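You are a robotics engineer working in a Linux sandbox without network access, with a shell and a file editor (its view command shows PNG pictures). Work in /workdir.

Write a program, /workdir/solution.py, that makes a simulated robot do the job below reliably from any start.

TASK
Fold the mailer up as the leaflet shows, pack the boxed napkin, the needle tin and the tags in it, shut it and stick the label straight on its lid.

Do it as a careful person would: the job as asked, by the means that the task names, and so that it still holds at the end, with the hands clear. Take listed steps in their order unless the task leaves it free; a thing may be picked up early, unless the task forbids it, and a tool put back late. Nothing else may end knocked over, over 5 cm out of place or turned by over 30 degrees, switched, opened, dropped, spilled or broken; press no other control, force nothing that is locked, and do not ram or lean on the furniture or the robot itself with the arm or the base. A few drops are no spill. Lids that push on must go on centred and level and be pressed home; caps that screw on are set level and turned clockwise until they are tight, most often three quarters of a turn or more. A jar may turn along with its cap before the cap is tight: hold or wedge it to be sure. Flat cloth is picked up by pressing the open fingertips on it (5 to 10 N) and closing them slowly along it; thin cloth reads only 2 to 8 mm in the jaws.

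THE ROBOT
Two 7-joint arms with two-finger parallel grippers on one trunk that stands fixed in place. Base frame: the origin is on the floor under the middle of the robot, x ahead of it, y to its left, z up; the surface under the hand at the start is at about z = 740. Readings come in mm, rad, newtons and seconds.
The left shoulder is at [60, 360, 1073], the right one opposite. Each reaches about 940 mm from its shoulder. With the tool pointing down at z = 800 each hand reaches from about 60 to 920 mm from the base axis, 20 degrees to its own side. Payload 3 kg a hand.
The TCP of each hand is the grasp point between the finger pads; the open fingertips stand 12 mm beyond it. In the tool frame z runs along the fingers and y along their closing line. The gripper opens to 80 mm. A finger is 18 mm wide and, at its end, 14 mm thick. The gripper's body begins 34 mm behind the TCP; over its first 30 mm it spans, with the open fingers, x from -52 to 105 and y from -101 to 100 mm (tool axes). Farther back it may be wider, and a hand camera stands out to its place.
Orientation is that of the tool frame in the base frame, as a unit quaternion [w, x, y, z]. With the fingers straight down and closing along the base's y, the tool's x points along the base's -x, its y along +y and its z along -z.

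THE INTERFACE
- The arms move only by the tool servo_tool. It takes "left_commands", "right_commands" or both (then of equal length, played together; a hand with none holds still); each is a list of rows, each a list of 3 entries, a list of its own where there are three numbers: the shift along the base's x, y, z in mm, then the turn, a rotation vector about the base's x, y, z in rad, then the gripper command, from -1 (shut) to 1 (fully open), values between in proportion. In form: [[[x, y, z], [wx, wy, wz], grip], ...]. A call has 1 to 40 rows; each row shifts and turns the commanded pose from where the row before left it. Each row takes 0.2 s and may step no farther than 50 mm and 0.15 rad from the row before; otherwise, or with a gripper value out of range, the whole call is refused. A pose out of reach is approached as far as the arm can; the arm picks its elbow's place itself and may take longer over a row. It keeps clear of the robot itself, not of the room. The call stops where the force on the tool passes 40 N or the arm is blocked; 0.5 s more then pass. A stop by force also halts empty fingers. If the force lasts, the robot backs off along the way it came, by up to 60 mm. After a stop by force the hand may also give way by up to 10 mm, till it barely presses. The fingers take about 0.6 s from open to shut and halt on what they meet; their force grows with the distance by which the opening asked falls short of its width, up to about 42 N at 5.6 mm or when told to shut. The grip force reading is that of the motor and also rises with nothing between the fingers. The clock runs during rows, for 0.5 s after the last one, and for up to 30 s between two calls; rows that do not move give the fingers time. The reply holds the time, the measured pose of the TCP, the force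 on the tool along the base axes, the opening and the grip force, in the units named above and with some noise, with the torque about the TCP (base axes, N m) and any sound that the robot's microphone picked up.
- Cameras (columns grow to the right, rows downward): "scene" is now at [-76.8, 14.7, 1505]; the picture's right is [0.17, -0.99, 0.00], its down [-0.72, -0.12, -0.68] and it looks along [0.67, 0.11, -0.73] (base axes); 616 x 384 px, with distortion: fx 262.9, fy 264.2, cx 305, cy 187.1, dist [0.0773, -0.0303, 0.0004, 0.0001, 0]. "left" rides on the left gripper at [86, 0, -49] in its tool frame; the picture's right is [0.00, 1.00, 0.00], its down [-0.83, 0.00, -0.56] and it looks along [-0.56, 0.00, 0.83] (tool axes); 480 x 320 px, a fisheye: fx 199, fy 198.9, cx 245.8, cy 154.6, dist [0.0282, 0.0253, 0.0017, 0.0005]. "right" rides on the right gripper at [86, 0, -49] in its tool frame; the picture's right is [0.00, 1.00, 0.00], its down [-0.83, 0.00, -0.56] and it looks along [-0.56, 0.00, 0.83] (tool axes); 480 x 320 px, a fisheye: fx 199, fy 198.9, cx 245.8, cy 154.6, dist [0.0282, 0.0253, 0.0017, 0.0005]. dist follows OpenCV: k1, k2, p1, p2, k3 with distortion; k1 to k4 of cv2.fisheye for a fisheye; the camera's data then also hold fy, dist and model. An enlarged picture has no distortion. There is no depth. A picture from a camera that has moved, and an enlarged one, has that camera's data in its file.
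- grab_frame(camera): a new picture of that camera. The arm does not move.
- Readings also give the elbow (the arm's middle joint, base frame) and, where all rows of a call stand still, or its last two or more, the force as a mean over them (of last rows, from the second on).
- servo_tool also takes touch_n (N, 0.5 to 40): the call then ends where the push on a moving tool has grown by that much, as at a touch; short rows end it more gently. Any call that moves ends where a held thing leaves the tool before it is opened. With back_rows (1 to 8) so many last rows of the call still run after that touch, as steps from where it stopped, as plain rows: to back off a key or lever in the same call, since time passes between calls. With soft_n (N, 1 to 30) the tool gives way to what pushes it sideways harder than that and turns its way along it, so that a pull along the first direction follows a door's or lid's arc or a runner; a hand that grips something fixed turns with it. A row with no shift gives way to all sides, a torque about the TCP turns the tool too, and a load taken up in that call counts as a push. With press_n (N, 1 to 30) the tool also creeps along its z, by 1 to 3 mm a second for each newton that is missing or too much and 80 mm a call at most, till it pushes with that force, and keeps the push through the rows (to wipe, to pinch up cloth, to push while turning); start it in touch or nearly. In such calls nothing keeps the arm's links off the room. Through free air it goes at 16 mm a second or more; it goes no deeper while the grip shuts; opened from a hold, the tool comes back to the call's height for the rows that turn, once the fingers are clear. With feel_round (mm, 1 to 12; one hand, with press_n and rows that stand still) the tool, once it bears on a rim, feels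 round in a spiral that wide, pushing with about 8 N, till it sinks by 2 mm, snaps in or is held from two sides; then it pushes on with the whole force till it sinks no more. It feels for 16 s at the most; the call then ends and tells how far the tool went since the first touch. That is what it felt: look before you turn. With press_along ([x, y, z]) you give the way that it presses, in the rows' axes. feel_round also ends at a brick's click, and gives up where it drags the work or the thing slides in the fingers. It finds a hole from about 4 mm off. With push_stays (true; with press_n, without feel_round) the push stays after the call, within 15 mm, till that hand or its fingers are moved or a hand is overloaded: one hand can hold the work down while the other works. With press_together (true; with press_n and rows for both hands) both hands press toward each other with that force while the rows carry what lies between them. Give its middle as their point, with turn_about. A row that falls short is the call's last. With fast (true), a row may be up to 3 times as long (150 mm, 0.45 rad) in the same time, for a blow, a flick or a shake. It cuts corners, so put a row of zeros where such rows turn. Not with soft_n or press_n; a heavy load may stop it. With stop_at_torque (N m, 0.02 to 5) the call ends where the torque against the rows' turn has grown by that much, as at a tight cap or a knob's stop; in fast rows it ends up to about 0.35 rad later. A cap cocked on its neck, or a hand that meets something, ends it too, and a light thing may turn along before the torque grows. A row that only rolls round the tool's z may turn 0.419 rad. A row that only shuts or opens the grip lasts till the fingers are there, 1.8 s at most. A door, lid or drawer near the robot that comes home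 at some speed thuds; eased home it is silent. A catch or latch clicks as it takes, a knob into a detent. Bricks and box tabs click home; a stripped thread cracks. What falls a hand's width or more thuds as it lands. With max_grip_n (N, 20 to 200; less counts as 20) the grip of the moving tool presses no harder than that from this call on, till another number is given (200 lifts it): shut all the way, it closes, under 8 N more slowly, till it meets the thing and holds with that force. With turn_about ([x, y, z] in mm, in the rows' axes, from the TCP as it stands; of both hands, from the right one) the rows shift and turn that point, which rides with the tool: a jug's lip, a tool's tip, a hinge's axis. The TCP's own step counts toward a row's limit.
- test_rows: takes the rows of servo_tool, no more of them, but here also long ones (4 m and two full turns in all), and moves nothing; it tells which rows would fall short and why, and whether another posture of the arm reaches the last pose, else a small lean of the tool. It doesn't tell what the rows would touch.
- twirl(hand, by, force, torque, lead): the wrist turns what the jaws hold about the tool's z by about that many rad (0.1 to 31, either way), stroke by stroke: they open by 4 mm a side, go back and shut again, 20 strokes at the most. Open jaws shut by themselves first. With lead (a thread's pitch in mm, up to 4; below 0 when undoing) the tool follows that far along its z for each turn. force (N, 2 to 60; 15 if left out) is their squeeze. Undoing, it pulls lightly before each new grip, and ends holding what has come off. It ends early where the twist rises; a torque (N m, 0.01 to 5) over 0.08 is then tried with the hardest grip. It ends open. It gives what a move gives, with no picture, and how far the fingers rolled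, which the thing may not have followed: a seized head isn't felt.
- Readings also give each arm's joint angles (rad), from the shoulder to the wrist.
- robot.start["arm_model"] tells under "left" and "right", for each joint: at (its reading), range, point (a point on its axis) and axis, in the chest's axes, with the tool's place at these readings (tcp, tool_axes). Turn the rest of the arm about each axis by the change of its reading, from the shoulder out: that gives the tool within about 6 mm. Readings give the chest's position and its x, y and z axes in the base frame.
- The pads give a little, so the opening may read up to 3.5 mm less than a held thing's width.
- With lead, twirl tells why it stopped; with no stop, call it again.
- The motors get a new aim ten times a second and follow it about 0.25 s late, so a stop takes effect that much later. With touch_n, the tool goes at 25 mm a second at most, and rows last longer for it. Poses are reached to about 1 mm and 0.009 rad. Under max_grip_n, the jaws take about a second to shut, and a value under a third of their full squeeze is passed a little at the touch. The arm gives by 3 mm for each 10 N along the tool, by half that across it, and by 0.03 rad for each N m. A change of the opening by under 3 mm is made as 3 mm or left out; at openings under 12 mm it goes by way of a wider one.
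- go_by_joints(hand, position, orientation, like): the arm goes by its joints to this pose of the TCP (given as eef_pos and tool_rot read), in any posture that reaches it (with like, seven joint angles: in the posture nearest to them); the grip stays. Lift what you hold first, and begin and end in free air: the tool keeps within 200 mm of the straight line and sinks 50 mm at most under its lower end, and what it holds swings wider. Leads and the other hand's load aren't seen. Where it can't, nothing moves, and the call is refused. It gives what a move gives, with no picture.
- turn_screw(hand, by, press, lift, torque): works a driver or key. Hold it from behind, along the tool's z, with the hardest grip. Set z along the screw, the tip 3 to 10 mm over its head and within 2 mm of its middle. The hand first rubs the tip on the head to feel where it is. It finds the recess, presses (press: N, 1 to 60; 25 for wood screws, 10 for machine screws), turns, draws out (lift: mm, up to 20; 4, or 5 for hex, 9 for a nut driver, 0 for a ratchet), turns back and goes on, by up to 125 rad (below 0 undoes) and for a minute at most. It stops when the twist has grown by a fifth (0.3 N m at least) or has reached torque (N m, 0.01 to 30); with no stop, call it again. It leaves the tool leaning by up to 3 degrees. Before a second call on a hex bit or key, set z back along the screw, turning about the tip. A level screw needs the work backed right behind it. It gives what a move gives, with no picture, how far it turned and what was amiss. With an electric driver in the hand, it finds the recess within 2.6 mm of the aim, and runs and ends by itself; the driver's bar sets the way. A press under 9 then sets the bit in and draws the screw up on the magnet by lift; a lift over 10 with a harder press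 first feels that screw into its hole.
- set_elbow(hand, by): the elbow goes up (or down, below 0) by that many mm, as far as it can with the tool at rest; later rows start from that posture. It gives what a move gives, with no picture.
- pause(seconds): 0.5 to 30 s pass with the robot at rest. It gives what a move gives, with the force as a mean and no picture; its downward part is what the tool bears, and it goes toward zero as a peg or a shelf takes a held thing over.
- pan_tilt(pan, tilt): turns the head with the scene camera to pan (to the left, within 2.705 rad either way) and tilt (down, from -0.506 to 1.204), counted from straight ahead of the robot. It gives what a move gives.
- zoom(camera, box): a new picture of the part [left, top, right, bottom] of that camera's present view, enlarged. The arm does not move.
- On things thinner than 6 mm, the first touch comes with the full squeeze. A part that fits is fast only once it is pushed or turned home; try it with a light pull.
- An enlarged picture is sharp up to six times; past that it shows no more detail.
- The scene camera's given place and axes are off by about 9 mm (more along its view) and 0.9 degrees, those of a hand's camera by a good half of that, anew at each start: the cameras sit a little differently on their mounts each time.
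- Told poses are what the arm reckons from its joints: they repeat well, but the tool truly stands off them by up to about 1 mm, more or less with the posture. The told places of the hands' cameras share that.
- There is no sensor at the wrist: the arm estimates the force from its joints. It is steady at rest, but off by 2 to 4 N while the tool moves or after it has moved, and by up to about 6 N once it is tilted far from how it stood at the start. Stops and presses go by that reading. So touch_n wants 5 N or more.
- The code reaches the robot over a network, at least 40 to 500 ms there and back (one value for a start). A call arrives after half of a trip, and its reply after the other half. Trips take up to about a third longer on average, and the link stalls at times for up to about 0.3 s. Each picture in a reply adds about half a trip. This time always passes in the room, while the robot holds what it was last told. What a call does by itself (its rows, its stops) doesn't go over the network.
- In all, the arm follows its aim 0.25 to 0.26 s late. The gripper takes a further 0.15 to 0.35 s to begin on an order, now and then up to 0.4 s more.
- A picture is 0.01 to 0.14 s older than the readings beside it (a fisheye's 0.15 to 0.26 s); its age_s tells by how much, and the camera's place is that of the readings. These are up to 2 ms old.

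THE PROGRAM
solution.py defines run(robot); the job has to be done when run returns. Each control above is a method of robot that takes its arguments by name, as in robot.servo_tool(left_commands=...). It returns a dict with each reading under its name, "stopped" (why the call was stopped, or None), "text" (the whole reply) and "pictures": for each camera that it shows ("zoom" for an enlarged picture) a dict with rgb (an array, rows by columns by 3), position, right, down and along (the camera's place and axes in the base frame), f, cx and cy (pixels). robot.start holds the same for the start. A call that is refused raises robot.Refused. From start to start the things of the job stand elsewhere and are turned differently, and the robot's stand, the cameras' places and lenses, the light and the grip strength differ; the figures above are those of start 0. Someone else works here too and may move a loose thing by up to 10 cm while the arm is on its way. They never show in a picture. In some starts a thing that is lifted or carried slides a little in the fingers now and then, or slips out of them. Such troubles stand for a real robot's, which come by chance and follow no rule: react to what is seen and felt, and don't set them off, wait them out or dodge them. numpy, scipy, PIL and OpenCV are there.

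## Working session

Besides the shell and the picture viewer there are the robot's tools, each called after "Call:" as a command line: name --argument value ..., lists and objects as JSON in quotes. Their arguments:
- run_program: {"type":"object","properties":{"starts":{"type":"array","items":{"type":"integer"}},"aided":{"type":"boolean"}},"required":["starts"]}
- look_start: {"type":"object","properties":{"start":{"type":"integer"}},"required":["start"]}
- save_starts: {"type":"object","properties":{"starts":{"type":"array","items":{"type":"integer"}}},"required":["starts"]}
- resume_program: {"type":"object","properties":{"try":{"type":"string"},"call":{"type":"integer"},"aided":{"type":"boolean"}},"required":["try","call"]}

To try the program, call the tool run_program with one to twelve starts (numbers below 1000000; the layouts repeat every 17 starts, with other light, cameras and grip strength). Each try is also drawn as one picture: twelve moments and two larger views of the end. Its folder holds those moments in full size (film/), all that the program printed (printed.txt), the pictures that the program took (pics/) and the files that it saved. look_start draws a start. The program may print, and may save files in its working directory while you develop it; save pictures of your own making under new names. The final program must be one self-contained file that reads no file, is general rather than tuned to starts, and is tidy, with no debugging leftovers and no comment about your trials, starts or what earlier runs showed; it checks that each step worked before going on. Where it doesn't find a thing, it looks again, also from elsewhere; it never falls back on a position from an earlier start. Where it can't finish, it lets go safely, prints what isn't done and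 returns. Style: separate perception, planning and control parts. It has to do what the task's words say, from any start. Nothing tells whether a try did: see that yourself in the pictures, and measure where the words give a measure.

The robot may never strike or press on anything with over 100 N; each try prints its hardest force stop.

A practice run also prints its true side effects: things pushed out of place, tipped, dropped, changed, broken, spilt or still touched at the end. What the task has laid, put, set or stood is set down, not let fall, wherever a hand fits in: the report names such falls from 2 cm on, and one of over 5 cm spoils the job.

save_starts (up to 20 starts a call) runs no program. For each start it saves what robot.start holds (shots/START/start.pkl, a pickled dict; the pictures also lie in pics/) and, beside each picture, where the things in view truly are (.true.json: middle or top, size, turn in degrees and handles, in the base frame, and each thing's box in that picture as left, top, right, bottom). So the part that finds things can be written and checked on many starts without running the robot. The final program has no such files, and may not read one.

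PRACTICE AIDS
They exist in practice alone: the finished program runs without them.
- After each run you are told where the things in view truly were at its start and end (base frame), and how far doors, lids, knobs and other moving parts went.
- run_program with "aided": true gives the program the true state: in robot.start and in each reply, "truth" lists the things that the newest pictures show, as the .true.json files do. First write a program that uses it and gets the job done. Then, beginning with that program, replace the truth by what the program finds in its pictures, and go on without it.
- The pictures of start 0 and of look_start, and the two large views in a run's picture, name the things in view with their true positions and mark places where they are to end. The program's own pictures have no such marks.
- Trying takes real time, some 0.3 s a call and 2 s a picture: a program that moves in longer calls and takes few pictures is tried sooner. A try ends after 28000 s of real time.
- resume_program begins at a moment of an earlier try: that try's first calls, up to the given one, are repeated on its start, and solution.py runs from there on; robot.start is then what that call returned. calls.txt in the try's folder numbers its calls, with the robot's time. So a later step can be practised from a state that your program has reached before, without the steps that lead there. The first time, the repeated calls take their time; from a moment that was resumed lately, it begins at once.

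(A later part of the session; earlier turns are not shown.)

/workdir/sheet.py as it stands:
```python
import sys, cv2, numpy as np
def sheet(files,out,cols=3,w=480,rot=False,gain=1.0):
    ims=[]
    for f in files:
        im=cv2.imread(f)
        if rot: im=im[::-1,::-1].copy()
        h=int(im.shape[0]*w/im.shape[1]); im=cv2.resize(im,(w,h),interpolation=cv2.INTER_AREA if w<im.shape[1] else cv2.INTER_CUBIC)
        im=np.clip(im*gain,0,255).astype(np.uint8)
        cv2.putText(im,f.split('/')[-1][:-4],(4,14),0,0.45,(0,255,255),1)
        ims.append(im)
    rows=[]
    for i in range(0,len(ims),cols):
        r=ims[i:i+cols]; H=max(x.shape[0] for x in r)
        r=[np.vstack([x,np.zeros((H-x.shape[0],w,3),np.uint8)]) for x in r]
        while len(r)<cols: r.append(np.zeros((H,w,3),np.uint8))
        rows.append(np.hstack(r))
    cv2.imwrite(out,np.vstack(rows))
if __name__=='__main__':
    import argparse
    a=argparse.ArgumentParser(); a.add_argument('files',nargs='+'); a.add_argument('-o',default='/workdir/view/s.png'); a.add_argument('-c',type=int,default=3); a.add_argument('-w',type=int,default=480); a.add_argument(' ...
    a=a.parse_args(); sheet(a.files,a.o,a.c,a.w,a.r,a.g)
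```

View /workdir/runs/117_start83/film.png

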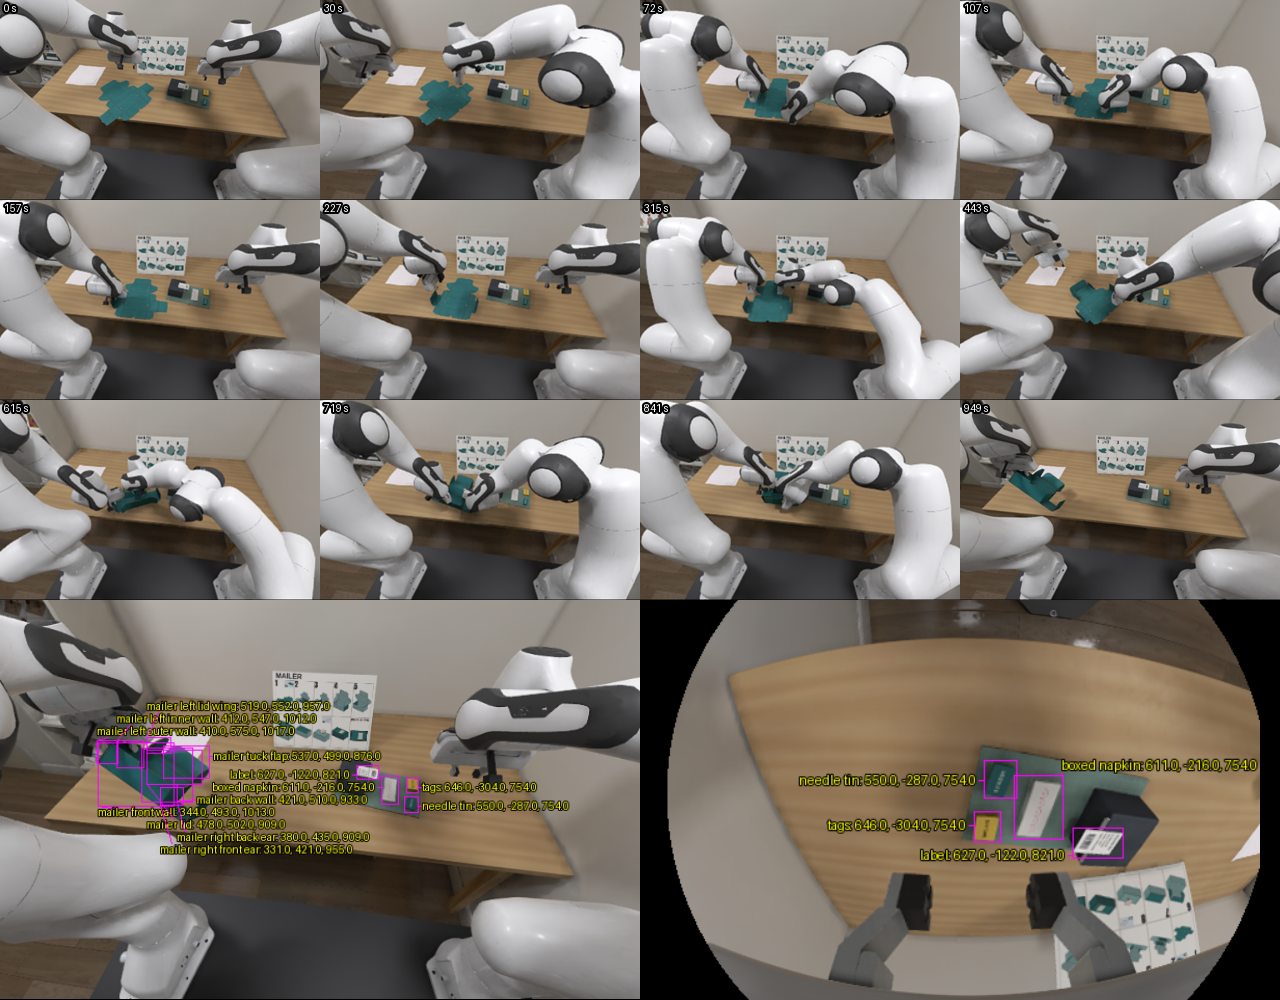

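```bash
cd /workdir; cat src/p7_job.py
```

```text
# =============================================================================
# Control: the job
# =============================================================================

TRAVEL_HEIGHT = 175.0
PARKED = {"left": touching((420, 560, 280), tool(-90)), "right": touching((440, -330, 280), tool(-90))}
NEARBY = grid(np.arange(-120, 121, 8), np.arange(-120, 121, 8), np.arange(-30, 31, 5))
FOLD_SPREAD, FOUND, CLEAR = 7.0, 0.3, 0.48


class Eyes:
    """Takes the pictures."""

    def __init__(self, motion):
        self.motion = motion
        pictures = motion.robot.start["pictures"]
        self.cameras = {name: Camera(pictures[name]) for name in ("scene", *HANDS)}
        self.scene = View(self.cameras["scene"], pictures["scene"])

    def views(self, *names):
        self.motion.pause(0.5)
        views = [View(self.cameras[name], self.motion.call("grab_frame", camera=name)["pictures"][name])
                 for name in names]
        if "scene" in names:
            self.scene = views[names.index("scene")]
        return views

    def enlarged(self, point, radius):
        """A new picture of the scene round a point."""
        rows, columns = self.scene.shape
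        half = radius * self.scene.scale(point) * np.array([1.3, 0.85])
        middle = self.scene.project(point)
        box = np.clip([middle - half, middle + half], 0, (columns, rows)).ravel()
        picture = self.motion.call("zoom", camera="scene", box=[int(v) for v in box])["pictures"]["zoom"]
        return View(self.cameras["scene"], picture, self.scene)


class Bench:
    """What is known of the table, and the ways of looking and moving that all the steps share."""

    def __init__(self, robot):
        self.motion = Motion(robot)
        self.eyes = Eyes(self.motion)
        self.mailer, self.folds, self.seen_folds = None, {}, {}
        self.things, self.planner, self.fixed = {}, None, set()
        self.source = None

    # --- travelling ---

    def hover(self, poses, frame=None):
        """Bring hands over their poses and a hand with none out of the way."""
        motion = self.motion
        motion.frame = frame or self.mailer
        motion.rise(HANDS, TRAVEL_HEIGHT)
        over = {hand: pose.raised(max(0, TRAVEL_HEIGHT - lowest(pose))) for hand, pose in poses.items()}
        apart = {hand: motion.frame.axes.T @ (0, -80 * side, 0) for hand, side in SIDES.items()}
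        ends = {hand: motion.frame.local(BASE.place(pose)) for hand, pose in PARKED.items()}
        ends.update({hand: pose.shifted(*apart[hand] * (len(over) - 1)) for hand, pose in over.items()})
        if motion.hands_close():
            motion.go({hand: motion.aim(hand).shifted(*apart[hand]) for hand in HANDS})
        gaps = {hand: np.linalg.norm(ends[hand].position - motion.aim(OTHER[hand]).position) for hand in HANDS}
        for hand in sorted(HANDS, key=gaps.get, reverse=True):
            if np.abs(ends[hand].position - motion.aim(hand).position).max() > 1 or not np.allclose(
                    ends[hand].axes, motion.aim(hand).axes, atol=0.01):
                motion.swing(hand, ends[hand])
        if over:
            motion.go(over)

    def approach(self, poses, gap):
        """Bring hands to a gap above their poses on the mailer, looking twice on the way."""
        for _ in range(3):
            self.hover(poses)
            if self.see(*poses) > 25:
                continue
            self.motion.go({hand: pose.raised(gap + 25) for hand, pose in poses.items()}, step=25)
            if self.see(*poses, known=300) < 12:
                self.motion.go({hand: pose.raised(gap) for hand, pose in poses.items()}, step=12)
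                return
        raise Trouble("the mailer does not stay where it was seen")

    # --- looking ---

    def _overview(self):
        """A view of the table that shows the blank and the order board, and their places in it."""
        self.hover({}, BASE)
        for head in (None, (0.0, 0.85), (0.3, 0.75)):
            if head:
                self.motion.call("pan_tilt", pan=head[0], tilt=head[1])
            scene, = self.eyes.views("scene")
            blank, (board, score) = find_blank(scene), find_board([scene])
            if blank and score > FOUND:
                return scene, blank, board
        raise Trouble("the blank or the order board is not in sight")

    def survey(self):
        """Find the blank, calibrate the cameras on it and map the table."""
        scene, blank, board = self._overview()
        middle = blank.to_base((0, 50, 0))
        views = [self.eyes.enlarged(middle, 300)]
        stations = [("left", spin, middle[:2] + shift, height) for spin, shift, height in (
            (-170, (-20, 120), 250), (-90, (-90, 0), 200), (-10, (-40, -70), 230))]
        stations += [("right", spin, np.minimum(middle[:2] + shift, (600, 150)), height) for spin, shift, height in (
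            (0, (-30, -180), 240), (-90, (-110, -110), 200))]
        stations.append(("right", -150, np.minimum(board.frame.origin[:2] + (0, 110), (640, 50)), 260))
        for hand, spin, place, height in stations:
            self.hover({hand: touching((*place, height), tool(spin), 80)}, BASE)
            views += self.eyes.views(hand)
        rough = fit_mailer(views[1:4], blank, {}, reaches=(60, 40, 25))
        seen = fit_mailer(views, rough.frame, {}, calibrate=self.eyes.cameras.values(),
                          reaches=(55, 25, 14, 8, 5, 3, 3))
        if seen.support < 500 or seen.misfit > 0.05:
            raise Trouble("the views of the blank do not agree")
        board, score = find_board([scene, views[-1]])
        if score < FOUND:
            raise Trouble("the views of the order board do not agree")
        self.mailer = seen.frame
        self.planner = Planner(self.motion.arms, Room(scene, [scene, *views], seen.frame, board), self.things)
        label = Block(board.frame.moved(0, 50), LABEL_WIDTH, LABEL_LENGTH, FEEDER_TOP, FEEDER_TOP)
        self.things.update({"board": board, "label": label, "feeder": feeder_under(label)})
        close = [self.eyes.enlarged(board.frame.origin, 230), views[-1]]
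        for name, size in ITEMS.items():
            anywhere = Block(board.frame.moved(0, -80), *size, BOARD_TOP, BOARD_TOP + ITEM_HEIGHT)
            self.things[name] = find_block(close, name, anywhere, span=150, turns=90)[0]

    def _loose(self):
        return {name: FOLD_SPREAD for name, angle in self.folds.items() if angle and name not in self.fixed}

    def see(self, *hands, known=0):
        """Look at the mailer, with more cameras and a wider search if need be. Gives how far off it was.

        Unless it has moved, its earlier place counts like so many known points of its outline.
        """
        views = self.eyes.views(*hands)
        seen = fit_mailer(views, self.mailer, self.folds, self._loose())
        if not seen.trusted or seen.support < 200 and seen.frame.offset(self.mailer) > 12:
            views = views + [self.eyes.enlarged(self.mailer.to_base((0, 40, 30)), 330)]
            seen = fit_mailer(views, self.mailer, self.folds, self._loose())
        if not seen.trusted:
            seen = fit_mailer(views, search_mailer(views, self.folds, self.mailer + NEARBY), self.folds, self._loose())
        if not seen.trusted:
            seen = fit_mailer(views[-1:], seen.frame, self.folds, self._loose())
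            if not seen.trusted or seen.support < 70:
                raise Trouble("the mailer does not look as it should")
        offset = seen.frame.offset(self.mailer)
        self.mailer = self.motion.frame = seen.frame.toward(self.mailer, (offset < 12) * known / (known + seen.support))
        self.seen_folds = seen.folds
        return offset

    def look_out(self, point, spin=-90.0, height=250.0):
        """The right hand's view of a spot from above."""
        shoulder = self.motion.arms["right"].shoulder[:2]
        way = point[:2] - (rz(spin) @ (0, 60, 0))[:2] - shoulder
        place = shoulder + unit(way) * np.clip(np.linalg.norm(way), 380, 690)
        self.hover({"right": touching((place[0], max(place[1], -430), height), tool(spin), 80)}, BASE)
        return self.eyes.views("right")

    def _spot(self, views, name, span):
        """Note where a thing shows outside the mailer: at its old place, or clearly better somewhere else."""
        ignored = panels(self.mailer, self.folds, 10)
        near = find_block(views, name, self.things[name], ignored=ignored)
        block = find_block(views, name, self.things[name], span, 90 if name in ITEMS else 45, ignored)[0]
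        far = find_block(views, name, resting(block, self.things["board"]) if name in ITEMS else block, ignored=ignored)
        if far[1] > max(CLEAR, near[1] + 0.15) or near[1] > FOUND:
            self.things[name] = (far if far[1] > max(CLEAR, near[1] + 0.15) else near)[0]
            return True
        return False

    def search(self, name):
        """Look for a thing, from more than one side if need be, and with it for the items round it."""
        for spin, span in ((-90, 130), (-150, 130), (-30, 320)):
            views = self.look_out(self.things[name].frame.origin, spin)
            if self._spot(views, name, span):
                for other in ITEMS.keys() & self.things.keys() - {name}:
                    self._spot(views, other, 110)
                return True
        return False

    def find_label(self):
        if not self.search("label"):
            raise Trouble("the label cannot be found")
        label = self.things["label"]
        self.things["feeder"] = feeder_under(label)
        self.things["board"] = self.things["board"]._replace(frame=label.frame.moved(0, -50))

    def still_there(self, name, refine=True):
        """Look at a thing with the right hand, and note its exact place if it has not moved."""
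        thing = self.things[name]
        block, score = find_block(self.eyes.views("right"), name, thing)
        along, across, _ = np.abs(thing.frame.to_local(block.frame.origin)) - 3 * refine
        if score > FOUND and refine:
            self.things[name], self.motion.frame = block, block.frame
        return score > FOUND and along < 4 + thing.length / 15 and across < 11

    def likeliest(self, views, stages):
        """Which of the stages, each a set of folds, fits the views best."""
        return int(np.argmax([agreement(views, self.mailer, {**self.folds, **stage}) for stage in stages]))

    def confirm(self, *parts):
        """Check that each part of the card looks most like the first of its stages, the folded one."""
        self.motion.rise(HANDS, TRAVEL_HEIGHT)
        views = self.eyes.views(*HANDS)
        for part in parts:
            if self.likeliest(views, part):
                raise Trouble(f"the {next(iter(part[0]))} is not folded")

    def reassess(self, *parts):
        """After a mishap, find the mailer again, and the stages that its parts are at."""
        self.hover({})
        views = [self.eyes.enlarged(self.mailer.to_base((0, 40, 30)), 330)]
        self.hover({"left": touching((-90, 30, 260), tool(-90))})
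        views += self.eyes.views("left")
        before = self.mailer
        for _ in range(2):
            self.mailer = search_mailer(views, self.folds, self.mailer + NEARBY)
            seen = fit_mailer(views, self.mailer, self.folds)
            self.mailer = seen.frame
            for part in parts:
                self.folds.update(part[self.likeliest(views, part)])
        if seen.support < 80 or seen.misfit > 0.7:
            self.mailer = before
            raise Trouble("the mailer cannot be made out")

    # --- touching and sliding ---

    def touch_table(self, poses):
        """Ease fingertips from above onto the table. Gives each hand's height at which they just clear it."""
        motion = self.motion
        motion.go({hand: pose.raised(3) for hand, pose in poses.items()}, step=4)
        motion.go({hand: pose.raised(-2.2) for hand, pose in poses.items()}, step=1.5)

        def heights():
            return {hand: motion.where(hand, (0, 0, 0))[2] - pose.position[2] for hand, pose in poses.items()}

        floors = {hand: np.clip(height, -0.8, 2.5) for hand, height in heights().items()}
        motion.go({hand: [pose.raised(floors[hand] + gap) for gap in (1.5, 1)] for hand, pose in poses.items()},
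                  step=1.5)
        return {hand: 2 * floors[hand] + 1.7 - height for hand, height in heights().items()}

    def bear_down(self, hand, pose, against=(0, 0, 0), force=20.0):
        """Press from just above a pose, braced in a direction. The arm's give has to be offset toward its shoulder."""
        motion = self.motion
        shoulder = unit(motion.frame.to_local(motion.arms[hand].shoulder) * (1, 1, 0))
        down = np.array([0, 0, -1.0]) + 0.33 * shoulder + 0.28 * np.array(against)
        motion.go({hand: pose.raised(3)}, step=4)
        idle = motion.force(hand)[2]
        motion.go({hand: [pose, pose.shifted(*6 * down)]}, step=1.5)
        more = np.clip((force - (motion.force(hand)[2] - idle)) / 2.6, 0, 7)
        if more > 1:
            motion.go({hand: pose.shifted(*(6 + more) * down)}, step=1.5)

    def pinch(self, hand):
        self.motion.grip(hand, 0)
        if self.motion.width(hand) < 0.8:
            raise Trouble("the fingers missed the card")

    def let_go(self, hand, width=40.0):
        self.motion.grip(hand, width)
        self.motion.go({hand: self.motion.aim(hand).drawn_back(45)}, step=20)

    def withdraw(self):
        """Let go of the card and lift the hands clear. A thing that is being carried stays in the hand."""
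        motion = self.motion
        motion.go({hand: motion.aim(hand).shifted(*motion.lag(hand)) for hand in HANDS}, step=3, slack=np.inf)
        for hand in HANDS:
            if lowest(motion.aim(hand)) < 140 and not (hand == "right" and self.source):
                width = motion.width(hand)
                squeezing = motion.aim(hand).width < width - 0.8
                self.let_go(hand, max(width + 16 * squeezing, 28 * (width > 0.8)))
        lift = TRAVEL_HEIGHT - min(lowest(motion.aim(hand)) for hand in HANDS)
        if lift > 2 and motion.hands_close():
            motion.go({hand: motion.aim(hand).raised(lift) for hand in HANDS}, step=12)
        motion.rise(HANDS, TRAVEL_HEIGHT, step=12)

    def pick(self):
        """Note where the right hand has taken a thing."""
        self.source = self.motion.aims["right"], self.motion.joints("right")

    def put_back(self):
        """Set what the right hand carries down where it was taken."""
        motion, (pose, joints) = self.motion, self.source
        motion.frame, self.source = BASE, None
        motion.swing("right", BASE.local(pose).raised(150), joints)
        motion.go({"right": BASE.local(pose).raised(2)}, step=8)
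        self.let_go("right", motion.width("right") + 14)

    def slide(self, hands, goal, step=15.0):
        """Move the mailer with the hands that have it."""
        motion, start = self.motion, self.mailer
< truncated lines 291-292 >
...hand: [start.local(frame.place(motion.aim(hand))) for frame in way] for hand in hands},
                  step=step, turn_step=0.06, pinching=hands[0] if len(hands) == 1 else None)
        self.mailer = motion.frame = goal

    def take_hold(self, hand, pose):
        self.approach({hand: pose}, 45)
        self.motion.go({hand: pose}, step=15)
        self.pinch(hand)

    def bring(self, task):
        """Slide the mailer to where the task is best done."""
        goal = self.planner.placement(task, self.folds, self.mailer)
        if goal is self.mailer:
            return
        if handles(self.folds):
            hand, pose = self.planner.carrier(self.mailer, goal, handles(self.folds))
            self.take_hold(hand, pose)
            self.slide([hand], goal)
            self.let_go(hand, pose.width)
        else:
            poses = self.planner.cage(self.mailer, goal)
            self.approach(poses, 10)
            heights = self.touch_table(poses)
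            self.motion.go({hand: pose.raised(heights[hand] + 0.4) for hand, pose in poses.items()}, step=1)
            self.slide(HANDS, goal, step=8)
            self.motion.go({hand: self.motion.aim(hand).shifted(*3 * np.sign(pose.position[:2]), 1)
                            for hand, pose in poses.items()}, step=2)
            self.motion.rise(HANDS, TRAVEL_HEIGHT)
            self.see(*HANDS)
            if self.mailer.offset(goal) > 25:
                raise Trouble("the blank did not follow the hands")


class Folding:
    """Folds the blank into an open box."""

    WORK = Frame(500, 210, -90)

    def __init__(self, bench):
        self.bench, self.motion, self.folds = bench, bench.motion, bench.folds
        self.done = set()

    def _feel_edge(self, hand, flap):
        """Set the fingertips on the table and against a flat flap's edge. Gives their height and the flap as felt."""
        motion = self.motion
        height = self.bench.touch_table({hand: flap.at_edge(0, -8, 0)})[hand]
        motion.go({hand: flap.at_edge(0, -3.5, height)}, step=1.5)
        for push in (3, 5, 7, 9):
            motion.go({hand: flap.at_edge(0, push, height)}, step=1)
            lag = motion.lag(hand) @ flap.outward
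            if lag > 2.5:
                break
        return height, flap.shifted(np.clip(push - lag - 0.3, -4, 6))

    def _lift(self, crease):
        """Raise a flat flap by friction on its edge, in two strokes, and get the fingers behind it."""
        motion, hand = self.motion, crease.hand
        for push in (5.3, 6.5, 7.5):
            height, flap = self._feel_edge(hand, crease.flap)
            for top in (28, 50):
                motion.go({hand: flap.at_edge(0, push, height)}, step=1)
                motion.go({hand: flap.stroke(top, push, height)}, step=8)
                motion.go({hand: [flap.off_edge(angle) for angle in np.linspace(top, 6, 4)]}, step=15)
                if top < 50:
                    motion.go({hand: [flap.at_edge(0, -8, height), flap.at_edge(0, -3.5, height)]}, step=2)
            motion.go({hand: crease._replace(flap=flap).sweep()}, step=8)
            if self.bench.likeliest(self.bench.eyes.views(hand), stages(crease.panel, 0, 75)):
                return
            motion.go({hand: [flap.off_edge(angle) for angle in (75, 55, 35, 15)] + [flap.at_edge(0, -9, 10)]}, step=12)
            self.bench.see(*HANDS)
        raise Trouble(f"the {crease.panel} would not lift")

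    def _fold_over(self, crease):
        self._lift(crease)
        self.motion.go({crease.hand: crease.over()}, step=8)
        self.folds[crease.panel] = crease.rest

    def _check_place(self, *hands):
        """A flap is not folded as far as it should be if the mailer has given way."""
        if self.bench.see(*hands, known=150) > 20:
            raise Trouble("the mailer has slid from under the hands")

    def _begin(self, crease, task):
        self.bench.bring(task)
        self.bench.approach(crease.ready(), 10)
        self.bench.bear_down(OTHER[crease.hand], crease.hold, crease.flap.outward)
        self._fold_over(crease)

    def _single(self, panel, task, seconds):
        crease = CREASES[panel]
        self._begin(crease, task)
        self.motion.pause(seconds)
        self.motion.go({crease.hand: crease.release()}, step=10)
        self.motion.rise(HANDS, TRAVEL_HEIGHT)
        self._check_place(*HANDS)

    def left_inner_wall(self):
        self._single("left inner", crease_task(self.WORK, "left inner", "right inner"), 5)

    def right_inner_wall(self):
        self._single("right inner", crease_task(self.WORK, "left inner", "right inner"), 5)

    def wings(self):
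        motion, right, left = self.motion, CREASES["right wing"], CREASES["left wing"]
        self._begin(right, crease_task(self.WORK, "right wing", "left wing"))
        motion.go({"right": right.pressed(5, 8)}, step=2)
        self.folds["right wing"] = 175
        motion.go({"left": [motion.aim("left").raised(15), left.flap.at_edge(0, -8, 60), left.flap.at_edge(0, -9, 12)]})
        self._check_place("left")
        self._fold_over(left)
        motion.pause(12)
        motion.go({"left": left.release(), "right": right.release()}, step=10)
        self.folds["right wing"] = right.rest

    def tuck_flap(self):
        self._single("tuck", crease_task(Frame(490, 210, -35), "tuck"), 8)

    def _take_wing(self):
        """The left hand pinches its wing. Gives the angles that the back wall, the lid and the hand are at."""
        bench, motion = self.bench, self.motion
        start = self.folds.get("back", 0), self.folds.get("lid", 0), 0
        motion.rise(["left"], 120)
        motion.swing("left", on_wing(*start, -72, 125))
        motion.go({"left": on_wing(*start, -72, 85, 50)})
        self._check_place("left")
        start = bench.seen_folds.get("back", 0), bench.seen_folds.get("lid", 0), 0
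        motion.go({"left": on_wing(*start, -72, 32, 50)}, step=20)
        motion.go({"left": on_wing(*start, -74, 22, 50)}, step=1)
        bench.pinch("left")
        return start

    def _pin_front(self):
        self.motion.go({"right": CREASES["front"].pressed(4, 6).shifted(y=-4)}, step=2)
        self.folds["front"] = 154

    def front_and_back(self):
        """The right hand folds the front wall and pins it while the left one folds back wall and lid into a Z."""
        motion, front = self.motion, CREASES["front"]
        if self.folds.get("front", 0) < 60:
            self._begin(front, back_task())
            self._pin_front()
            start = self._take_wing()
        else:
            self.bench.bring(back_task())
            self.bench.approach({"right": front.flap.on_face(55, 48, front.leans[0])}, 0)
            start = self._take_wing()
            motion.go({"right": front.over()}, step=8)
            self._pin_front()
        motion.go({"left": wing_path(start, *Z_CREASING, Z_HALF)}, step=4, turn_step=0.05, pinching="left")
        motion.go({"right": front.release()}, step=6)
        motion.go({"right": [FRONT_STOP.pose(-14, 11, 30), FRONT_STOP.pose(-2.5, 11, 30)]}, step=3)
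        motion.go({"left": wing_path(Z_HALF, *Z_FOLDING)}, step=4, turn_step=0.05, slack=20, pinching="left")
        folded = on_wing(*Z_FOLDING[-1])
        for further in (6, 11, 15, 19):
            if motion.force("left")[1] < 18:
                motion.go({"left": folded.shifted(y=-further)}, step=1.5, slack=25)
        motion.pause(12)
        motion.go({"left": folded}, step=3, slack=25)
        motion.go({"left": wing_path(*Z_RETURN)}, step=6, turn_step=0.05)
        self.bench.let_go("left")
        motion.go({"right": FRONT_STOP.pose(-20, 12, 30)})
        self.folds.update({"front": 90, "back": 85, "lid": -88, "left wing": 90})
        self.folds.update({f"{hand} {end} ear": -20 for hand in HANDS for end in ("front", "back")})

    def _ears(self, hand):
        """One hand folds both ears of its side while the other holds the far inner wall."""
        bench, motion, holder = self.bench, self.motion, OTHER[hand]
        ears = [ear for ear in (Ear(hand, "back"), Ear(hand, "front"))
                if ear.panel not in self.done or self.folds[ear.panel] < 0]
        if not ears:
            return
        goal = bench.planner.placement(ears_task(hand), self.folds, bench.mailer)
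        bench.take_hold(holder, on_inner_wall(holder, width=50))
        bench.slide([holder], goal)
        motion.go({holder: [on_inner_wall(holder, lean) for lean in (6, 12)]}, step=3, turn_step=0.07)
        motion.swing(hand, ears[0].ready().raised(120))
        motion.go({hand: ears[0].ready().raised(100)})
        bench.see(hand)
        for ear in ears:
            motion.go({hand: ear.ready().raised(110)})
            motion.go({hand: ear.ready()}, step=20)
            motion.go({hand: ear.close_in()}, step=5)
            motion.go({hand: ear.inward()}, turn_step=0.1)
            motion.go({hand: ear.over()}, step=4, slack=4.5)
            motion.pause(6)
            motion.go({hand: ear.release()}, step=10)
            motion.rise([hand], 150)
            self.folds.update({ear.panel: 92, ear.wall: ear.wall_rest})
            self.done.add(ear.panel)
        motion.go({holder: on_inner_wall(holder)}, step=3, turn_step=0.07)
        bench.let_go(holder)

    def right_ears(self):
        self._ears("right")

    def left_ears(self):
        self._ears("left")

    def _draw_back_wall(self, hand, back, lid):
        """Draw the back wall upright by a wing, so that its ears lie under the wall tops."""
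        motion = self.motion
        grip = wing_grip(hand, back, lid)
        motion.go({hand: [grip.raised(75), grip]}, step=20)
        self.bench.pinch(hand)
        upright = motion.aim(hand).shifted(y=-65 * cos(back), z=2)
        motion.go({hand: [upright.shifted(y=-3), upright.shifted(y=2)]}, step=2)

    def _raise_wall(self, hand, side):
        """Crease the outer wall by its inner wall, and let it spring back half way."""
        motion = self.motion
        motion.go({hand: [side.lift(0, 0, 50).raised(110), side.lift(0, 0, 50)]}, step=20)
        self.bench.pinch(hand)
        motion.go({hand: side.raising()[:4]}, step=5, turn_step=0.07, slack=9, pinching=hand)
        motion.go({hand: side.raising()[4:]}, step=5, turn_step=0.07, pinching=hand)
        self.folds.update({hand + " outer": 48, hand + " inner": 15})
        motion.pause(8)
        motion.go({hand: [side.lift(72, -15), side.lift(54, 0)]}, step=5, turn_step=0.06)
        motion.go({hand: [side.lift(54, 0, width) for width in (20, 40, 40, 40)] + [side.lift(54, 0, 40, 85)]}, step=15)

    def _roll_in(self, hand, side):
        """Bring the inner wall down over the ears, with a finger on either side of the double wall."""
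        motion = self.motion
        if self.folds[hand + " outer"] > 80:
            motion.go({hand: [side.straddling()[0].raised(60), *side.straddling()]}, step=6)
        elif self.folds[hand + " inner"] > 40:
            motion.go({hand: side.regaining()}, step=6)
        else:
            motion.go({hand: side.behind()}, step=20)
            motion.go({hand: side.rolling()}, step=6)
            motion.go({hand: side.straddling()}, step=4)
        self.folds.update({hand + " outer": 51, hand + " top": 40, hand + " inner": 62})
        motion.go({hand: side.squeezing()})

    def _press_tab(self, hand, side):
        """Squeeze the inner wall flat on the ears, rocking its tab over the slot, and press it down with the palm."""
        motion = self.motion
        for lean in (-2, -5, -1, -6):
            motion.go({hand: side.palm(75, lean, 0)}, step=1, turn_step=0.02)
            motion.grip(hand, 4)
            if motion.width(hand) < 11.5:
                break
        motion.grip(hand, 8)
        for height in (70, 67, 64, 61, 58, 56, 54, 52):
            if np.linalg.norm(motion.force(hand)) < 31:
                motion.go({hand: side.palm(height, -3, 8)}, step=1, slack=22)
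        motion.pause(3)
        motion.go({hand: side.palm(70, -2, 8)}, step=2)

    def _change_hold(self, hand, side):
        """The other hand goes over from the front wall to the back one."""
        motion, holder = self.motion, OTHER[hand]
        self.bench.let_go(holder)
        motion.go({holder: [motion.aim(holder).shifted(x=-40 * side.side, z=60),
                            touching((-135 * side.side, 60, 160), tool(), 50)]}, step=25)
        motion.grip(hand, 15)
        self._draw_back_wall(holder, 80, -88)

    def _lock(self, hand, side):
        """Press the tab till it clicks.

        The wall's top catches on an end wall that leans in, and on the ear of one that leans far out.
        So before each press the other hand eases its end wall along y, or changes its hold.
        """
        motion, holder, clicks = self.motion, OTHER[hand], self.motion.clicks
        for ease in (-2.5, -2.5, 3.5) if "back" in self.bench.fixed else (-2.5, None, 3.5, -5):
            if ease:
                motion.go({holder: motion.aim(holder).shifted(y=ease)}, step=1)
            else:
                self._change_hold(hand, side)
            self._press_tab(hand, side)
            if motion.clicks > clicks:
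                return

    def _side(self, hand):
        """One hand locks its wall while the other holds the front wall."""
        bench, motion, side, holder = self.bench, self.motion, Side(hand), OTHER[hand]
        clicks, stood = motion.clicks, self.folds.get(hand + " outer", 0) > 80
        bench.bring(side_task(hand))
        bench.approach({hand: side.lift(0, 0, 50).raised(60), holder: side.front_hold(80, 50).drawn_back(60)}, 0)
        motion.go({holder: side.front_hold(80, 50)}, step=20)
        motion.go({holder: [side.front_hold(*way) for way in ((83, 30), (86, 20), (88, 10), (91, 0))]}, step=2)
        bench.pinch(holder)
        motion.go({holder: side.front_hold().raised(-3)}, step=2)
        self.folds["front"] = 90
        if self.folds["back"] < 80:
            self._draw_back_wall(hand, bench.seen_folds["back"], bench.seen_folds["lid"])
            motion.go({hand: motion.aim(hand).shifted(y=4)}, step=2)
            bench.let_go(hand)
            motion.rise([hand], 140)
            self.folds["back"] = 84
        if self.folds.get(hand + " outer", 0) < 25:
            self._raise_wall(hand, side)
        self._roll_in(hand, side)
        self._lock(hand, side)
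        motion.go({hand: [side.palm(72, 0, 26)] * 3 + [side.palm(150, 0, 26).shifted(x=3 * side.side)]}, step=15)
        bench.let_go(holder)
        if motion.clicks == clicks and not stood:
            raise Trouble("the tab has not clicked")
        bench.confirm(stages(hand + " outer", 89.5, 51))
        locked = ["front", "back", *(f"{hand} {part}" for part in ("outer", "top", "inner", "front ear", "back ear"))]
        self.folds.update(dict.fromkeys(locked, 89.5))
        bench.fixed.update(locked)

    def left_side(self):
        self._side("left")

    def right_side(self):
        self._side("right")
```

```bash
cd /workdir; cat src/p6_control.py; cat src/p9_run.py
```

```text
# =============================================================================
# Control: moving the hands
# =============================================================================


class Motion:
    """Moves the hands through poses given in a work frame."""

    def __init__(self, robot):
        self.robot, self.state, self.frame = robot, robot.start, BASE
        self.arms = {hand: Arm(robot.start, hand) for hand in HANDS}
        self.aims = {hand: self.measured(hand).opened(min(80.0, self.width(hand))) for hand in HANDS}
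        self.clicks = 0

    def call(self, control, **arguments):
        try:
            reply = getattr(self.robot, control)(**arguments)
        except self.robot.Refused as refusal:
            raise Trouble(f"{control} was refused: {refusal}") from None
        if "left_eef_pos" in reply:
            self.state = reply
        self.clicks += len(re.findall(r"heard:.*click", reply["text"]))
        return reply

    def measured(self, hand):
        w, x, y, z = self.state[hand + "_tool_rot"]
        return Pose(np.array(self.state[hand + "_eef_pos"], float), Rotation.from_quat([x, y, z, w]).as_matrix())

    def width(self, hand):
        return self.state[hand + "_grip_width"]

    def joints(self, hand):
        return np.array(self.state[hand + "_joint angles"])

    def force(self, hand):
        return np.array(self.state[hand + "_ft_force"]) @ self.frame.axes

    def aim(self, hand):
        return self.frame.local(self.aims[hand])

    def lag(self, hand):
        """How far the hand is pushed off its aim."""
        return (self.measured(hand).position - self.aims[hand].position) @ self.frame.axes

    def where(self, hand, part=TIP):
        pose = self.frame.local(self.measured(hand))
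        return pose.position + pose.axes @ part

    def hands_close(self):
        return np.linalg.norm(self.aims["left"].position - self.aims["right"].position) < 330

    def pause(self, seconds):
        self.call("pause", seconds=seconds)

    def _restart(self, hands=HANDS):
        """After a stop, the rows go on from where the hands are."""
        for hand in hands:
            self.aims[hand] = self.measured(hand).opened(self.aims[hand].width)

    def _rows(self, goals, step, turn_step):
        """A pose for each row and hand, with the hands passing their goals in step."""
        rows = {hand: [self.aims[hand]] for hand in goals}
        for index in range(max(map(len, goals.values()))):
            legs = {}
            for hand, poses in goals.items():
                start, end = rows[hand][-1], poses[min(index, len(poses) - 1)]
                legs[hand] = (start, end.position - start.position,
                              Rotation.from_matrix(end.axes @ start.axes.T).as_rotvec(),
                              0.0 if end.width is None else end.width - start.width)
            count = 1 + int(max(max(np.linalg.norm(shift) / step, np.linalg.norm(twist) / turn_step)
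                                for _, shift, twist, _ in legs.values()) - 1e-6)
            for hand, (start, shift, twist, opening) in legs.items():
                rows[hand] += [Pose(start.position + share * shift, turn(np.degrees(twist), share) @ start.axes,
                                    start.width + share * opening) for share in np.arange(1, count + 1) / count]
        return {hand: poses[1:] for hand, poses in rows.items()}

    def _play(self, rows, **options):
        commands = {}
        for hand, poses in rows.items():
            commands[hand + "_commands"] = [
                [(end.position - start.position).tolist(),
                 Rotation.from_matrix(end.axes @ start.axes.T).as_rotvec().tolist(),
                 float(np.clip(end.width / 40 - 1, -1, 1))] for start, end in zip([self.aims[hand]] + poses, poses)]
        reply = self.call("servo_tool", **commands, **options)
        self.aims.update({hand: poses[-1] for hand, poses in rows.items()})
        if reply["stopped"]:
            self._restart()
        return reply

    def go(self, moves, step=40.0, turn_step=0.14, slack=16.0, pinching=None):
        """Move each hand through its pose or poses, at up to step mm a row. A brief jolt is passed slowly.

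        The move ends if the pinching hand loses its card.
        """
        rows = self._rows({hand: [self.frame.place(pose) for pose in (poses if isinstance(poses, list) else [poses])]
                           for hand, poses in moves.items()}, step, turn_step)
        done, retries = 0, 2
        while done < min(map(len, rows.values())):
            before = dict(self.aims)
            reply = self._play({hand: poses[done:done + 40] for hand, poses in rows.items()})
            if "out of reach" in reply["text"]:
                self._restart(moves)
                raise Trouble("a pose was out of reach")
            if not reply["stopped"]:
                done += 40
                continue
            if pinching and self.width(pinching) < 0.8:
                raise Trouble("the fingers lost the card")
            row = re.search(r"stopped in row (\d+)", reply["text"])
            done += max(0, int(row[1]) - 2) if row else 0
            before.update({hand: poses[done] for hand, poses in rows.items()})
            for hand in rows:
                self.aims[hand] = self.aims[hand].opened(before[hand].width)
            if not (retries and row) or "blocked" in reply["stopped"] or not self._creep(before, moves):
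                raise Trouble(f"a move was stopped: {reply['stopped']}")
            retries -= 1
        if any(np.linalg.norm(self.lag(hand)) > slack for hand in moves):
            raise Trouble("a hand was held back")

    def _creep(self, poses, moving):
        """After a stop, ease the hands back to their poses, a holding hand first."""
        for hand in sorted(HANDS, key=lambda hand: hand in moving):
            if np.linalg.norm(poses[hand].position - self.aims[hand].position) < 25:
                if self._play({hand: self._rows({hand: [poses[hand]]}, 1.2, 0.14)[hand][:40]})["stopped"]:
                    return False
        return True

    def grip(self, hand, width):
        """Open or shut the fingers where they are, and wait for them."""
        self.go({hand: [self.aim(hand).opened(width)] * 4}, slack=np.inf)

    def rise(self, hands, height, step=25.0):
        """Lift the hands straight up until no part of them is lower than the height."""
        lifts = {hand: height - lowest(self.aim(hand)) for hand in hands}
        moves = {hand: [self.aim(hand).raised(min(lift, 15)), self.aim(hand).raised(lift)]
                 for hand, lift in lifts.items() if lift > 2}
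        if moves:
            self.go(moves, step=step)

    def swing(self, hand, pose, posture=None, splits=3):
        """Go to a pose in free air by the joints, in parts if there is no direct way."""
        arm, goal = self.arms[hand], self.frame.place(pose)
        x, y, z, w = Rotation.from_matrix(goal.axes).as_quat()
        like = arm.posture(goal) if posture is None else posture
        try:
            reply = self.call("go_by_joints", hand=hand, position=goal.position.tolist(), orientation=[w, x, y, z],
                              like=like.tolist())
        except Trouble:
            if not splits:
                raise
            middle = (like + self.joints(hand)) / 2
            halfway = arm.forward(middle)[0]
            sag = ((self.aims[hand].position + goal.position) / 2 - halfway.position)[2]
            self.swing(hand, self.frame.local(halfway.raised(max(0, sag + 20))), middle, splits - 1)
            self.swing(hand, pose, like, splits - 1)
            return
        self.aims[hand] = goal.opened(self.aims[hand].width)
        if reply["stopped"]:
            self._restart()
            raise Trouble(f"a swing was stopped: {reply['stopped']}")


MISHAPS = (Trouble, ArithmeticError, ValueError)


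class Step(NamedTuple):
    """A step of the job, and for each part of the card that it folds the stages from folded to not folded."""

    name: str
    action: object
    parts: list = []


def steps(bench):
    folding, packing, finishing = Folding(bench), Packing(bench), Finishing(bench)

    def flaps(*panels):
        return [stages(panel, CREASES[panel].rest, 40, 0) for panel in panels]

    def ears(hand):
        return [stages(f"{hand} {end} ear", 92, 35, -25) for end in ("front", "back")]

    def side(hand):
        return [stages(hand + " outer", 89.5, 50, 0)]

    return [
        Step("find the things", bench.survey),
        Step("crease the left inner wall", folding.left_inner_wall, flaps("left inner")),
        Step("crease the right inner wall", folding.right_inner_wall, flaps("right inner")),
        Step("fold the lid's wings", folding.wings, flaps("right wing", "left wing")),
        Step("fold the tuck flap", folding.tuck_flap, flaps("tuck")),
        Step("raise the front and back walls", folding.front_and_back, flaps("front") + [Z_STAGES]),
        Step("fold the right ears in", folding.right_ears, ears("right")),
        Step("fold the left ears in", folding.left_ears, ears("left")),
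        Step("lock the left wall", folding.left_side, side("left")),
        Step("lock the right wall", folding.right_side, side("right")),
        Step("tip the lid's wings in", finishing.set_wings),
        Step("set the box ready", packing.place_box),
        Step("pack the boxed napkin", packing.napkin),
        Step("pack the needle tin", packing.needle_tin),
        Step("pack the tags", packing.tags),
        Step("shut the lid", finishing.lid, [LID_STAGES]),
        Step("lay the label on the lid", finishing.lay_label),
        Step("press the label on", finishing.press_label)]


def perform(bench, step, attempts=4):
    """Do a step and check it. After a mishap, get clear, look again and repeat it. Tells whether it is done."""
    for attempt in range(attempts):
        try:
            if attempt:
                bench.withdraw()
            if attempt and step.parts:
                bench.reassess(*step.parts)
            step.action()
            if step.parts:
                bench.confirm(*(part[:1] + part[2:] for part in step.parts))
            return True
        except MISHAPS as trouble:
            print(f"Trying to {step.name}: {trouble}.")
    return False


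def leave(bench):
    """End with empty hands, clear of everything."""
    for _ in range(3):
        try:
            bench.withdraw()
            if bench.source:
                bench.put_back()
            bench.hover({}, BASE)
            return
        except MISHAPS as trouble:
            print(f"Trying to get the hands clear: {trouble}.")


def run(robot):
    bench = Bench(robot)
    remaining = steps(bench)
    while remaining and perform(bench, remaining[0]):
        remaining.pop(0)
    leave(bench)
    print("Not done: " + "; ".join(step.name for step in remaining) + "." if remaining else "The job is done.")
```

```bash
cd /workdir; sed -n 425,549p runs/117_start83/calls.txt | tr '\n' ';'; ls runs/117_start83/film; ls runs/117_start83/pics | grep png | tail -24; grep -n "class Side" -A95 src/p4_moves.py
```

```text
425 741.7 s grab_frame;426 741.9 s grab_frame;427 743.5 s servo_tool;428 745.7 s go_by_joints;429 746.7 s go_by_joints;430 747.9 s servo_tool;431 749.0 s pause;432 749.1 s grab_frame;433 750.4 s servo_tool;434 751.5 s pause;435 751.6 s grab_frame;436 753.0 s servo_tool;437 754.2 s servo_tool;438 756.2 s servo_tool;439 758.2 s servo_tool;440 760.4 s servo_tool;441 761.6 s servo_tool;442 763.1 s servo_tool;443 764.3 s go_by_joints;444 766.7 s go_by_joints;445 767.7 s servo_tool;446 768.8 s pause;447 768.9 s grab_frame;448 769.0 s grab_frame;449 770.4 s servo_tool;450 771.5 s pause;451 771.6 s grab_frame;452 771.8 s grab_frame;453 773.2 s servo_tool;454 774.4 s servo_tool;455 776.4 s servo_tool;456 777.7 s servo_tool;457 778.7 s servo_tool;458 781.7 s servo_tool;459 783.9 s servo_tool;460 787.9 s servo_tool;461 788.9 s servo_tool;462 791.1 s servo_tool;463 792.3 s servo_tool;464 793.3 s servo_tool;465 796.5 s servo_tool;466 798.3 s servo_tool;467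 801.3 s servo_tool;468 805.1 s servo_tool;469 813.7 s pause;470 816.3 s servo_tool;471 819.1 s servo_tool;472 821.3 s servo_tool;473 827.1 s servo_tool;474 830.5 s servo_tool;475 834.0 s servo_tool;476 835.5 s servo_tool;477 837.0 s servo_tool;478 837.8 s servo_tool;479 839.6 s servo_tool;480 840.8 s servo_tool;481 842.5 s servo_tool;482 843.8 s servo_tool;483 846.1 s servo_tool;484 847.3 s servo_tool;485 850.0 s go_by_joints;486 852.3 s go_by_joints;487 852.4 s zoom;488 855.3 s go_by_joints;489 856.1 s servo_tool;490 857.2 s pause;491 857.3 s grab_frame;492 861.4 s go_by_joints;493 863.8 s go_by_joints;494 865.2 s servo_tool;495 866.3 s pause;496 866.4 s grab_frame;497 866.6 s grab_frame;498 868.0 s servo_tool;499 869.1 s pause;500 869.2 s grab_frame;501 869.4 s grab_frame;502 870.8 s servo_tool;503 872.0 s servo_tool;504 874.0 s servo_tool;505 875.4 s servo_tool;506 876.4 s servo_tool;507 885.0 s servo_tool;508 887.7 s servo_tool;509 890.6 s servo_tool;510 891.5 s servo_tool;511 892.5 s servo_tool;512 893.5 s servo_tool;513 894.7 s servo_tool;514 896.3 s servo_tool;515 897.7 s servo_tool;516 899.1 s servo_tool;517 900.9 s servo_tool;518 902.6 s servo_tool;519 903.8 s servo_tool;520 905.0 s servo_tool;521 906.2 s servo_tool;522 907.2 s servo_tool;523 910.8 s pause;524 912.8 s servo_tool;525 915.0 s servo_tool;526 916.2 s servo_tool;527 917.0 s servo_tool;528 918.6 s servo_tool;529 919.8 s servo_tool;530 921.2 s servo_tool;531 922.4 s servo_tool;532 924.9 s servo_tool;533 926.7 s servo_tool;534 929.4 s go_by_joints;535 931.4 s go_by_joints;536 931.5 s zoom;537 934.4 s go_by_joints;538 935.2 s servo_tool;539 936.2 s pause;540 936.3 s grab_frame;541 938.2 s servo_tool;542 940.4 s go_by_joints;543 940.5 s zoom;544 942.6 s go_by_joints;545 943.4 s servo_tool;546 944.5 s pause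;547 944.6 s grab_frame;548 946.4 s servo_tool;549 949.2 s go_by_joints;00_0s.png
01_30s.png
02_72s.png
03_107s.png
04_157s.png
05_227s.png
06_315s.png
07_443s.png
08_615s.png
09_719s.png
10_841s.png
11_949s.png
408_right.png
432_left.png
433_right.png
439_right.png
442_right.png
451_left.png
475_left.png
476_right.png
482_left.png
485_left.png
498_left.png
499_right.png
502_left.png
503_right.png
540_zoom.png
544_left.png
549_left.png
550_right.png
553_left.png
554_right.png
590_zoom.png
595_left.png
598_zoom.png
602_left.png
232:class Side:
233-    """Raising an outer wall, rolling its inner wall in over the ears and pressing the tab home."""
234-
235-    def __init__(self, hand):
236-        self.side = SIDES[hand]
237-
238-    def lift(self, angle, lean, width=0.0, reach=36.0):
239-        """A pinch on the inner wall, with the outer wall at the angle."""
240-        x, z = 88.2 + 72.1 * cos(angle) - reach * sin(lean), 1.5 + 72.1 * sin(angle) + reach * cos(lean)
241-        return touching((self.side * x, 22, z), tool(0, -self.side * lean), width)
242-
243-    def outer_finger(self, x, z, width, lean=0.0):
244-        return touching((self.side * x, 6, z), tool(0, self.side * lean), width, (0, -self.side * width / 2, TIP[2]))
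245-
246-    def palm(self, z, lean, width):
247-        return touching((self.side * 84, 6, z), tool(0, self.side * lean), width, (0, 0, -34))
248-
249-    def front_hold(self, angle=91.0, width=0.0):
250-        """The other hand's pinch on the front wall."""
251-        tilt = rx(90 - angle)
252-        point = (0, -51.5, 1.5) + tilt @ (-self.side * 48, 0, 44.5)
253-        return touching(point, tilt @ tool(self.side * 90, -self.side * 34), width)
254-
255-    def raising(self):
256-        return [self.lift(angle, min(0, (40 - angle) * 0.6)) for angle in range(8, 89, 8)]
257-
258-    def _inner_finger(self, x, z):
259-        return self.outer_finger(x + FINGER_THICK + 62, z, 62)
260-
261-    def behind(self):
262-        return [self._inner_finger(165, 140), self._inner_finger(165, 98)]
263-
264-    def rolling(self):
265-        return [self._inner_finger(x, z) for x, z in ((110, 100), (60, 100), (42, 92), (32, 78))]
266-
267-    def straddling(self):
268-        return [self.outer_finger(31 + FINGER_THICK + width, z, width)
269-                for z, width in ((60, 62), (50, 52), (40, 46), (29, 45))]
270-
271-    def regaining(self):
272-        """Straddling a wall that has been rolled in before and has sprung back."""
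273-        return [self.outer_finger(*way) for way in ((200, 120, 62, 35), (200, 38, 62, 35), (91, 45, 62, 35),
274-                                                    (91, 42, 56, 18), (90, 29, 45, 2))]
275-
276-    def squeezing(self):
277-        return [self.outer_finger(90, 29, width, 2) for width in (45, 40, 35, 30, 25, 20, 15, 15)]
278-
279-
280-def round_lid(angle, radius, edge, lean=0.0):
281-    """The back (1) or front (-1) edge of the shut fingertips about the lid's hinge. Angle 0 is straight back."""
282-    return touching((0, 51.5 + radius * cos(angle), 66.5 + radius * sin(angle)), tool(-90, 0, lean), 0.0,
283-                    (0, FINGER_THICK * edge, TIP[2]))
284-
285-
286-def beside_wing(hand, lid, gap):
287-    """The edge of the shut fingertips at a gap from the outer face of an upright wing."""
288-    side = SIDES[hand]
289-    point = (side * (78.5 + gap), 51.5, 66.5) + rx(90 + lid) @ (0, 60, 42)
290-    return touching(point, tool(side * 90, side * 22), 0.0, (-FINGER_HALF, 0, TIP[2]))
291-
292-
293-def lid_tucking(lid):
294-    """The way that bends the tuck flap in and steers it behind the front wall, from the angle that the lid rests at."""
295-    lid = np.clip(lid, 10, 40)
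296-    bending = [(lid + ahead, radius, 0) for ahead, radius in ((102, 150), (106, 120), (112, 100), (118, 90))]
297-    steering = [(140, 90, 0), (150, 90, 0), (160, 90, -5), (170, 90, -10), (177, 91, -10), (178, 106, -6)]
298-    return [round_lid(angle, radius, 1, lean)
299-            for angle, radius, lean in bending + [way for way in steering if way[0] > lid + 122]]
300-
301-
302-def on_lid(z):
303-    """The hand's flank on the lid's front, with the fingers before the box."""
304-    return touching((0, -56, z), tool(-90, 0, -2), 0.0, (0, 25, -34))
305-
306-
307-LID_LIFTING = [round_lid(angle, radius, -1) for angle, radius in ((16, 150), (18, 125), (23, 106))]
308-LID_FOLDING = [round_lid(angle, np.interp(angle, (23, 90, 140), (106, 104, 103)), np.interp(angle, (75, 125), (-1, 1)))
309-               for angle in np.linspace(23, 160, 22)[1:]]
310-LID_RETURN = [round_lid(angle, 105, 1) for angle in (150, 135, 120, 105)] + [round_lid(105, 150, 1)]
311-WALL_HOLD = touching((89.2, 0, 68), tool(90, 35), 66.0)
312-
313-
314-class Grip(NamedTuple):
315-    """A way to take an item, in its own frame: where along it, the hand's spin, and its lean about the closing line."""
316-
317-    item: Block
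318-    offset: float
319-    spin: float
320-    lean: float = 0.0
321-
322-    DEPTH = 6.0
323-
324-    @property
325-    def span(self):
326-        return self.item.width if self.spin % 180 else self.item.length
327-
```

```bash
cd /workdir; P=runs/117_start83/pics; python3 sheet.py $P/502_left.png $P/503_right.png $P/540_zoom.png $P/544_left.png $P/549_left.png $P/550_right.png $P/553_left.png $P/554_right.png $P/590_zoom.png $P/595_left.png $P/598_zoom.png runs/117_start83/film/10_841s.png -w 480 -c 3 -g 1.3
```

```text
(no output)
```

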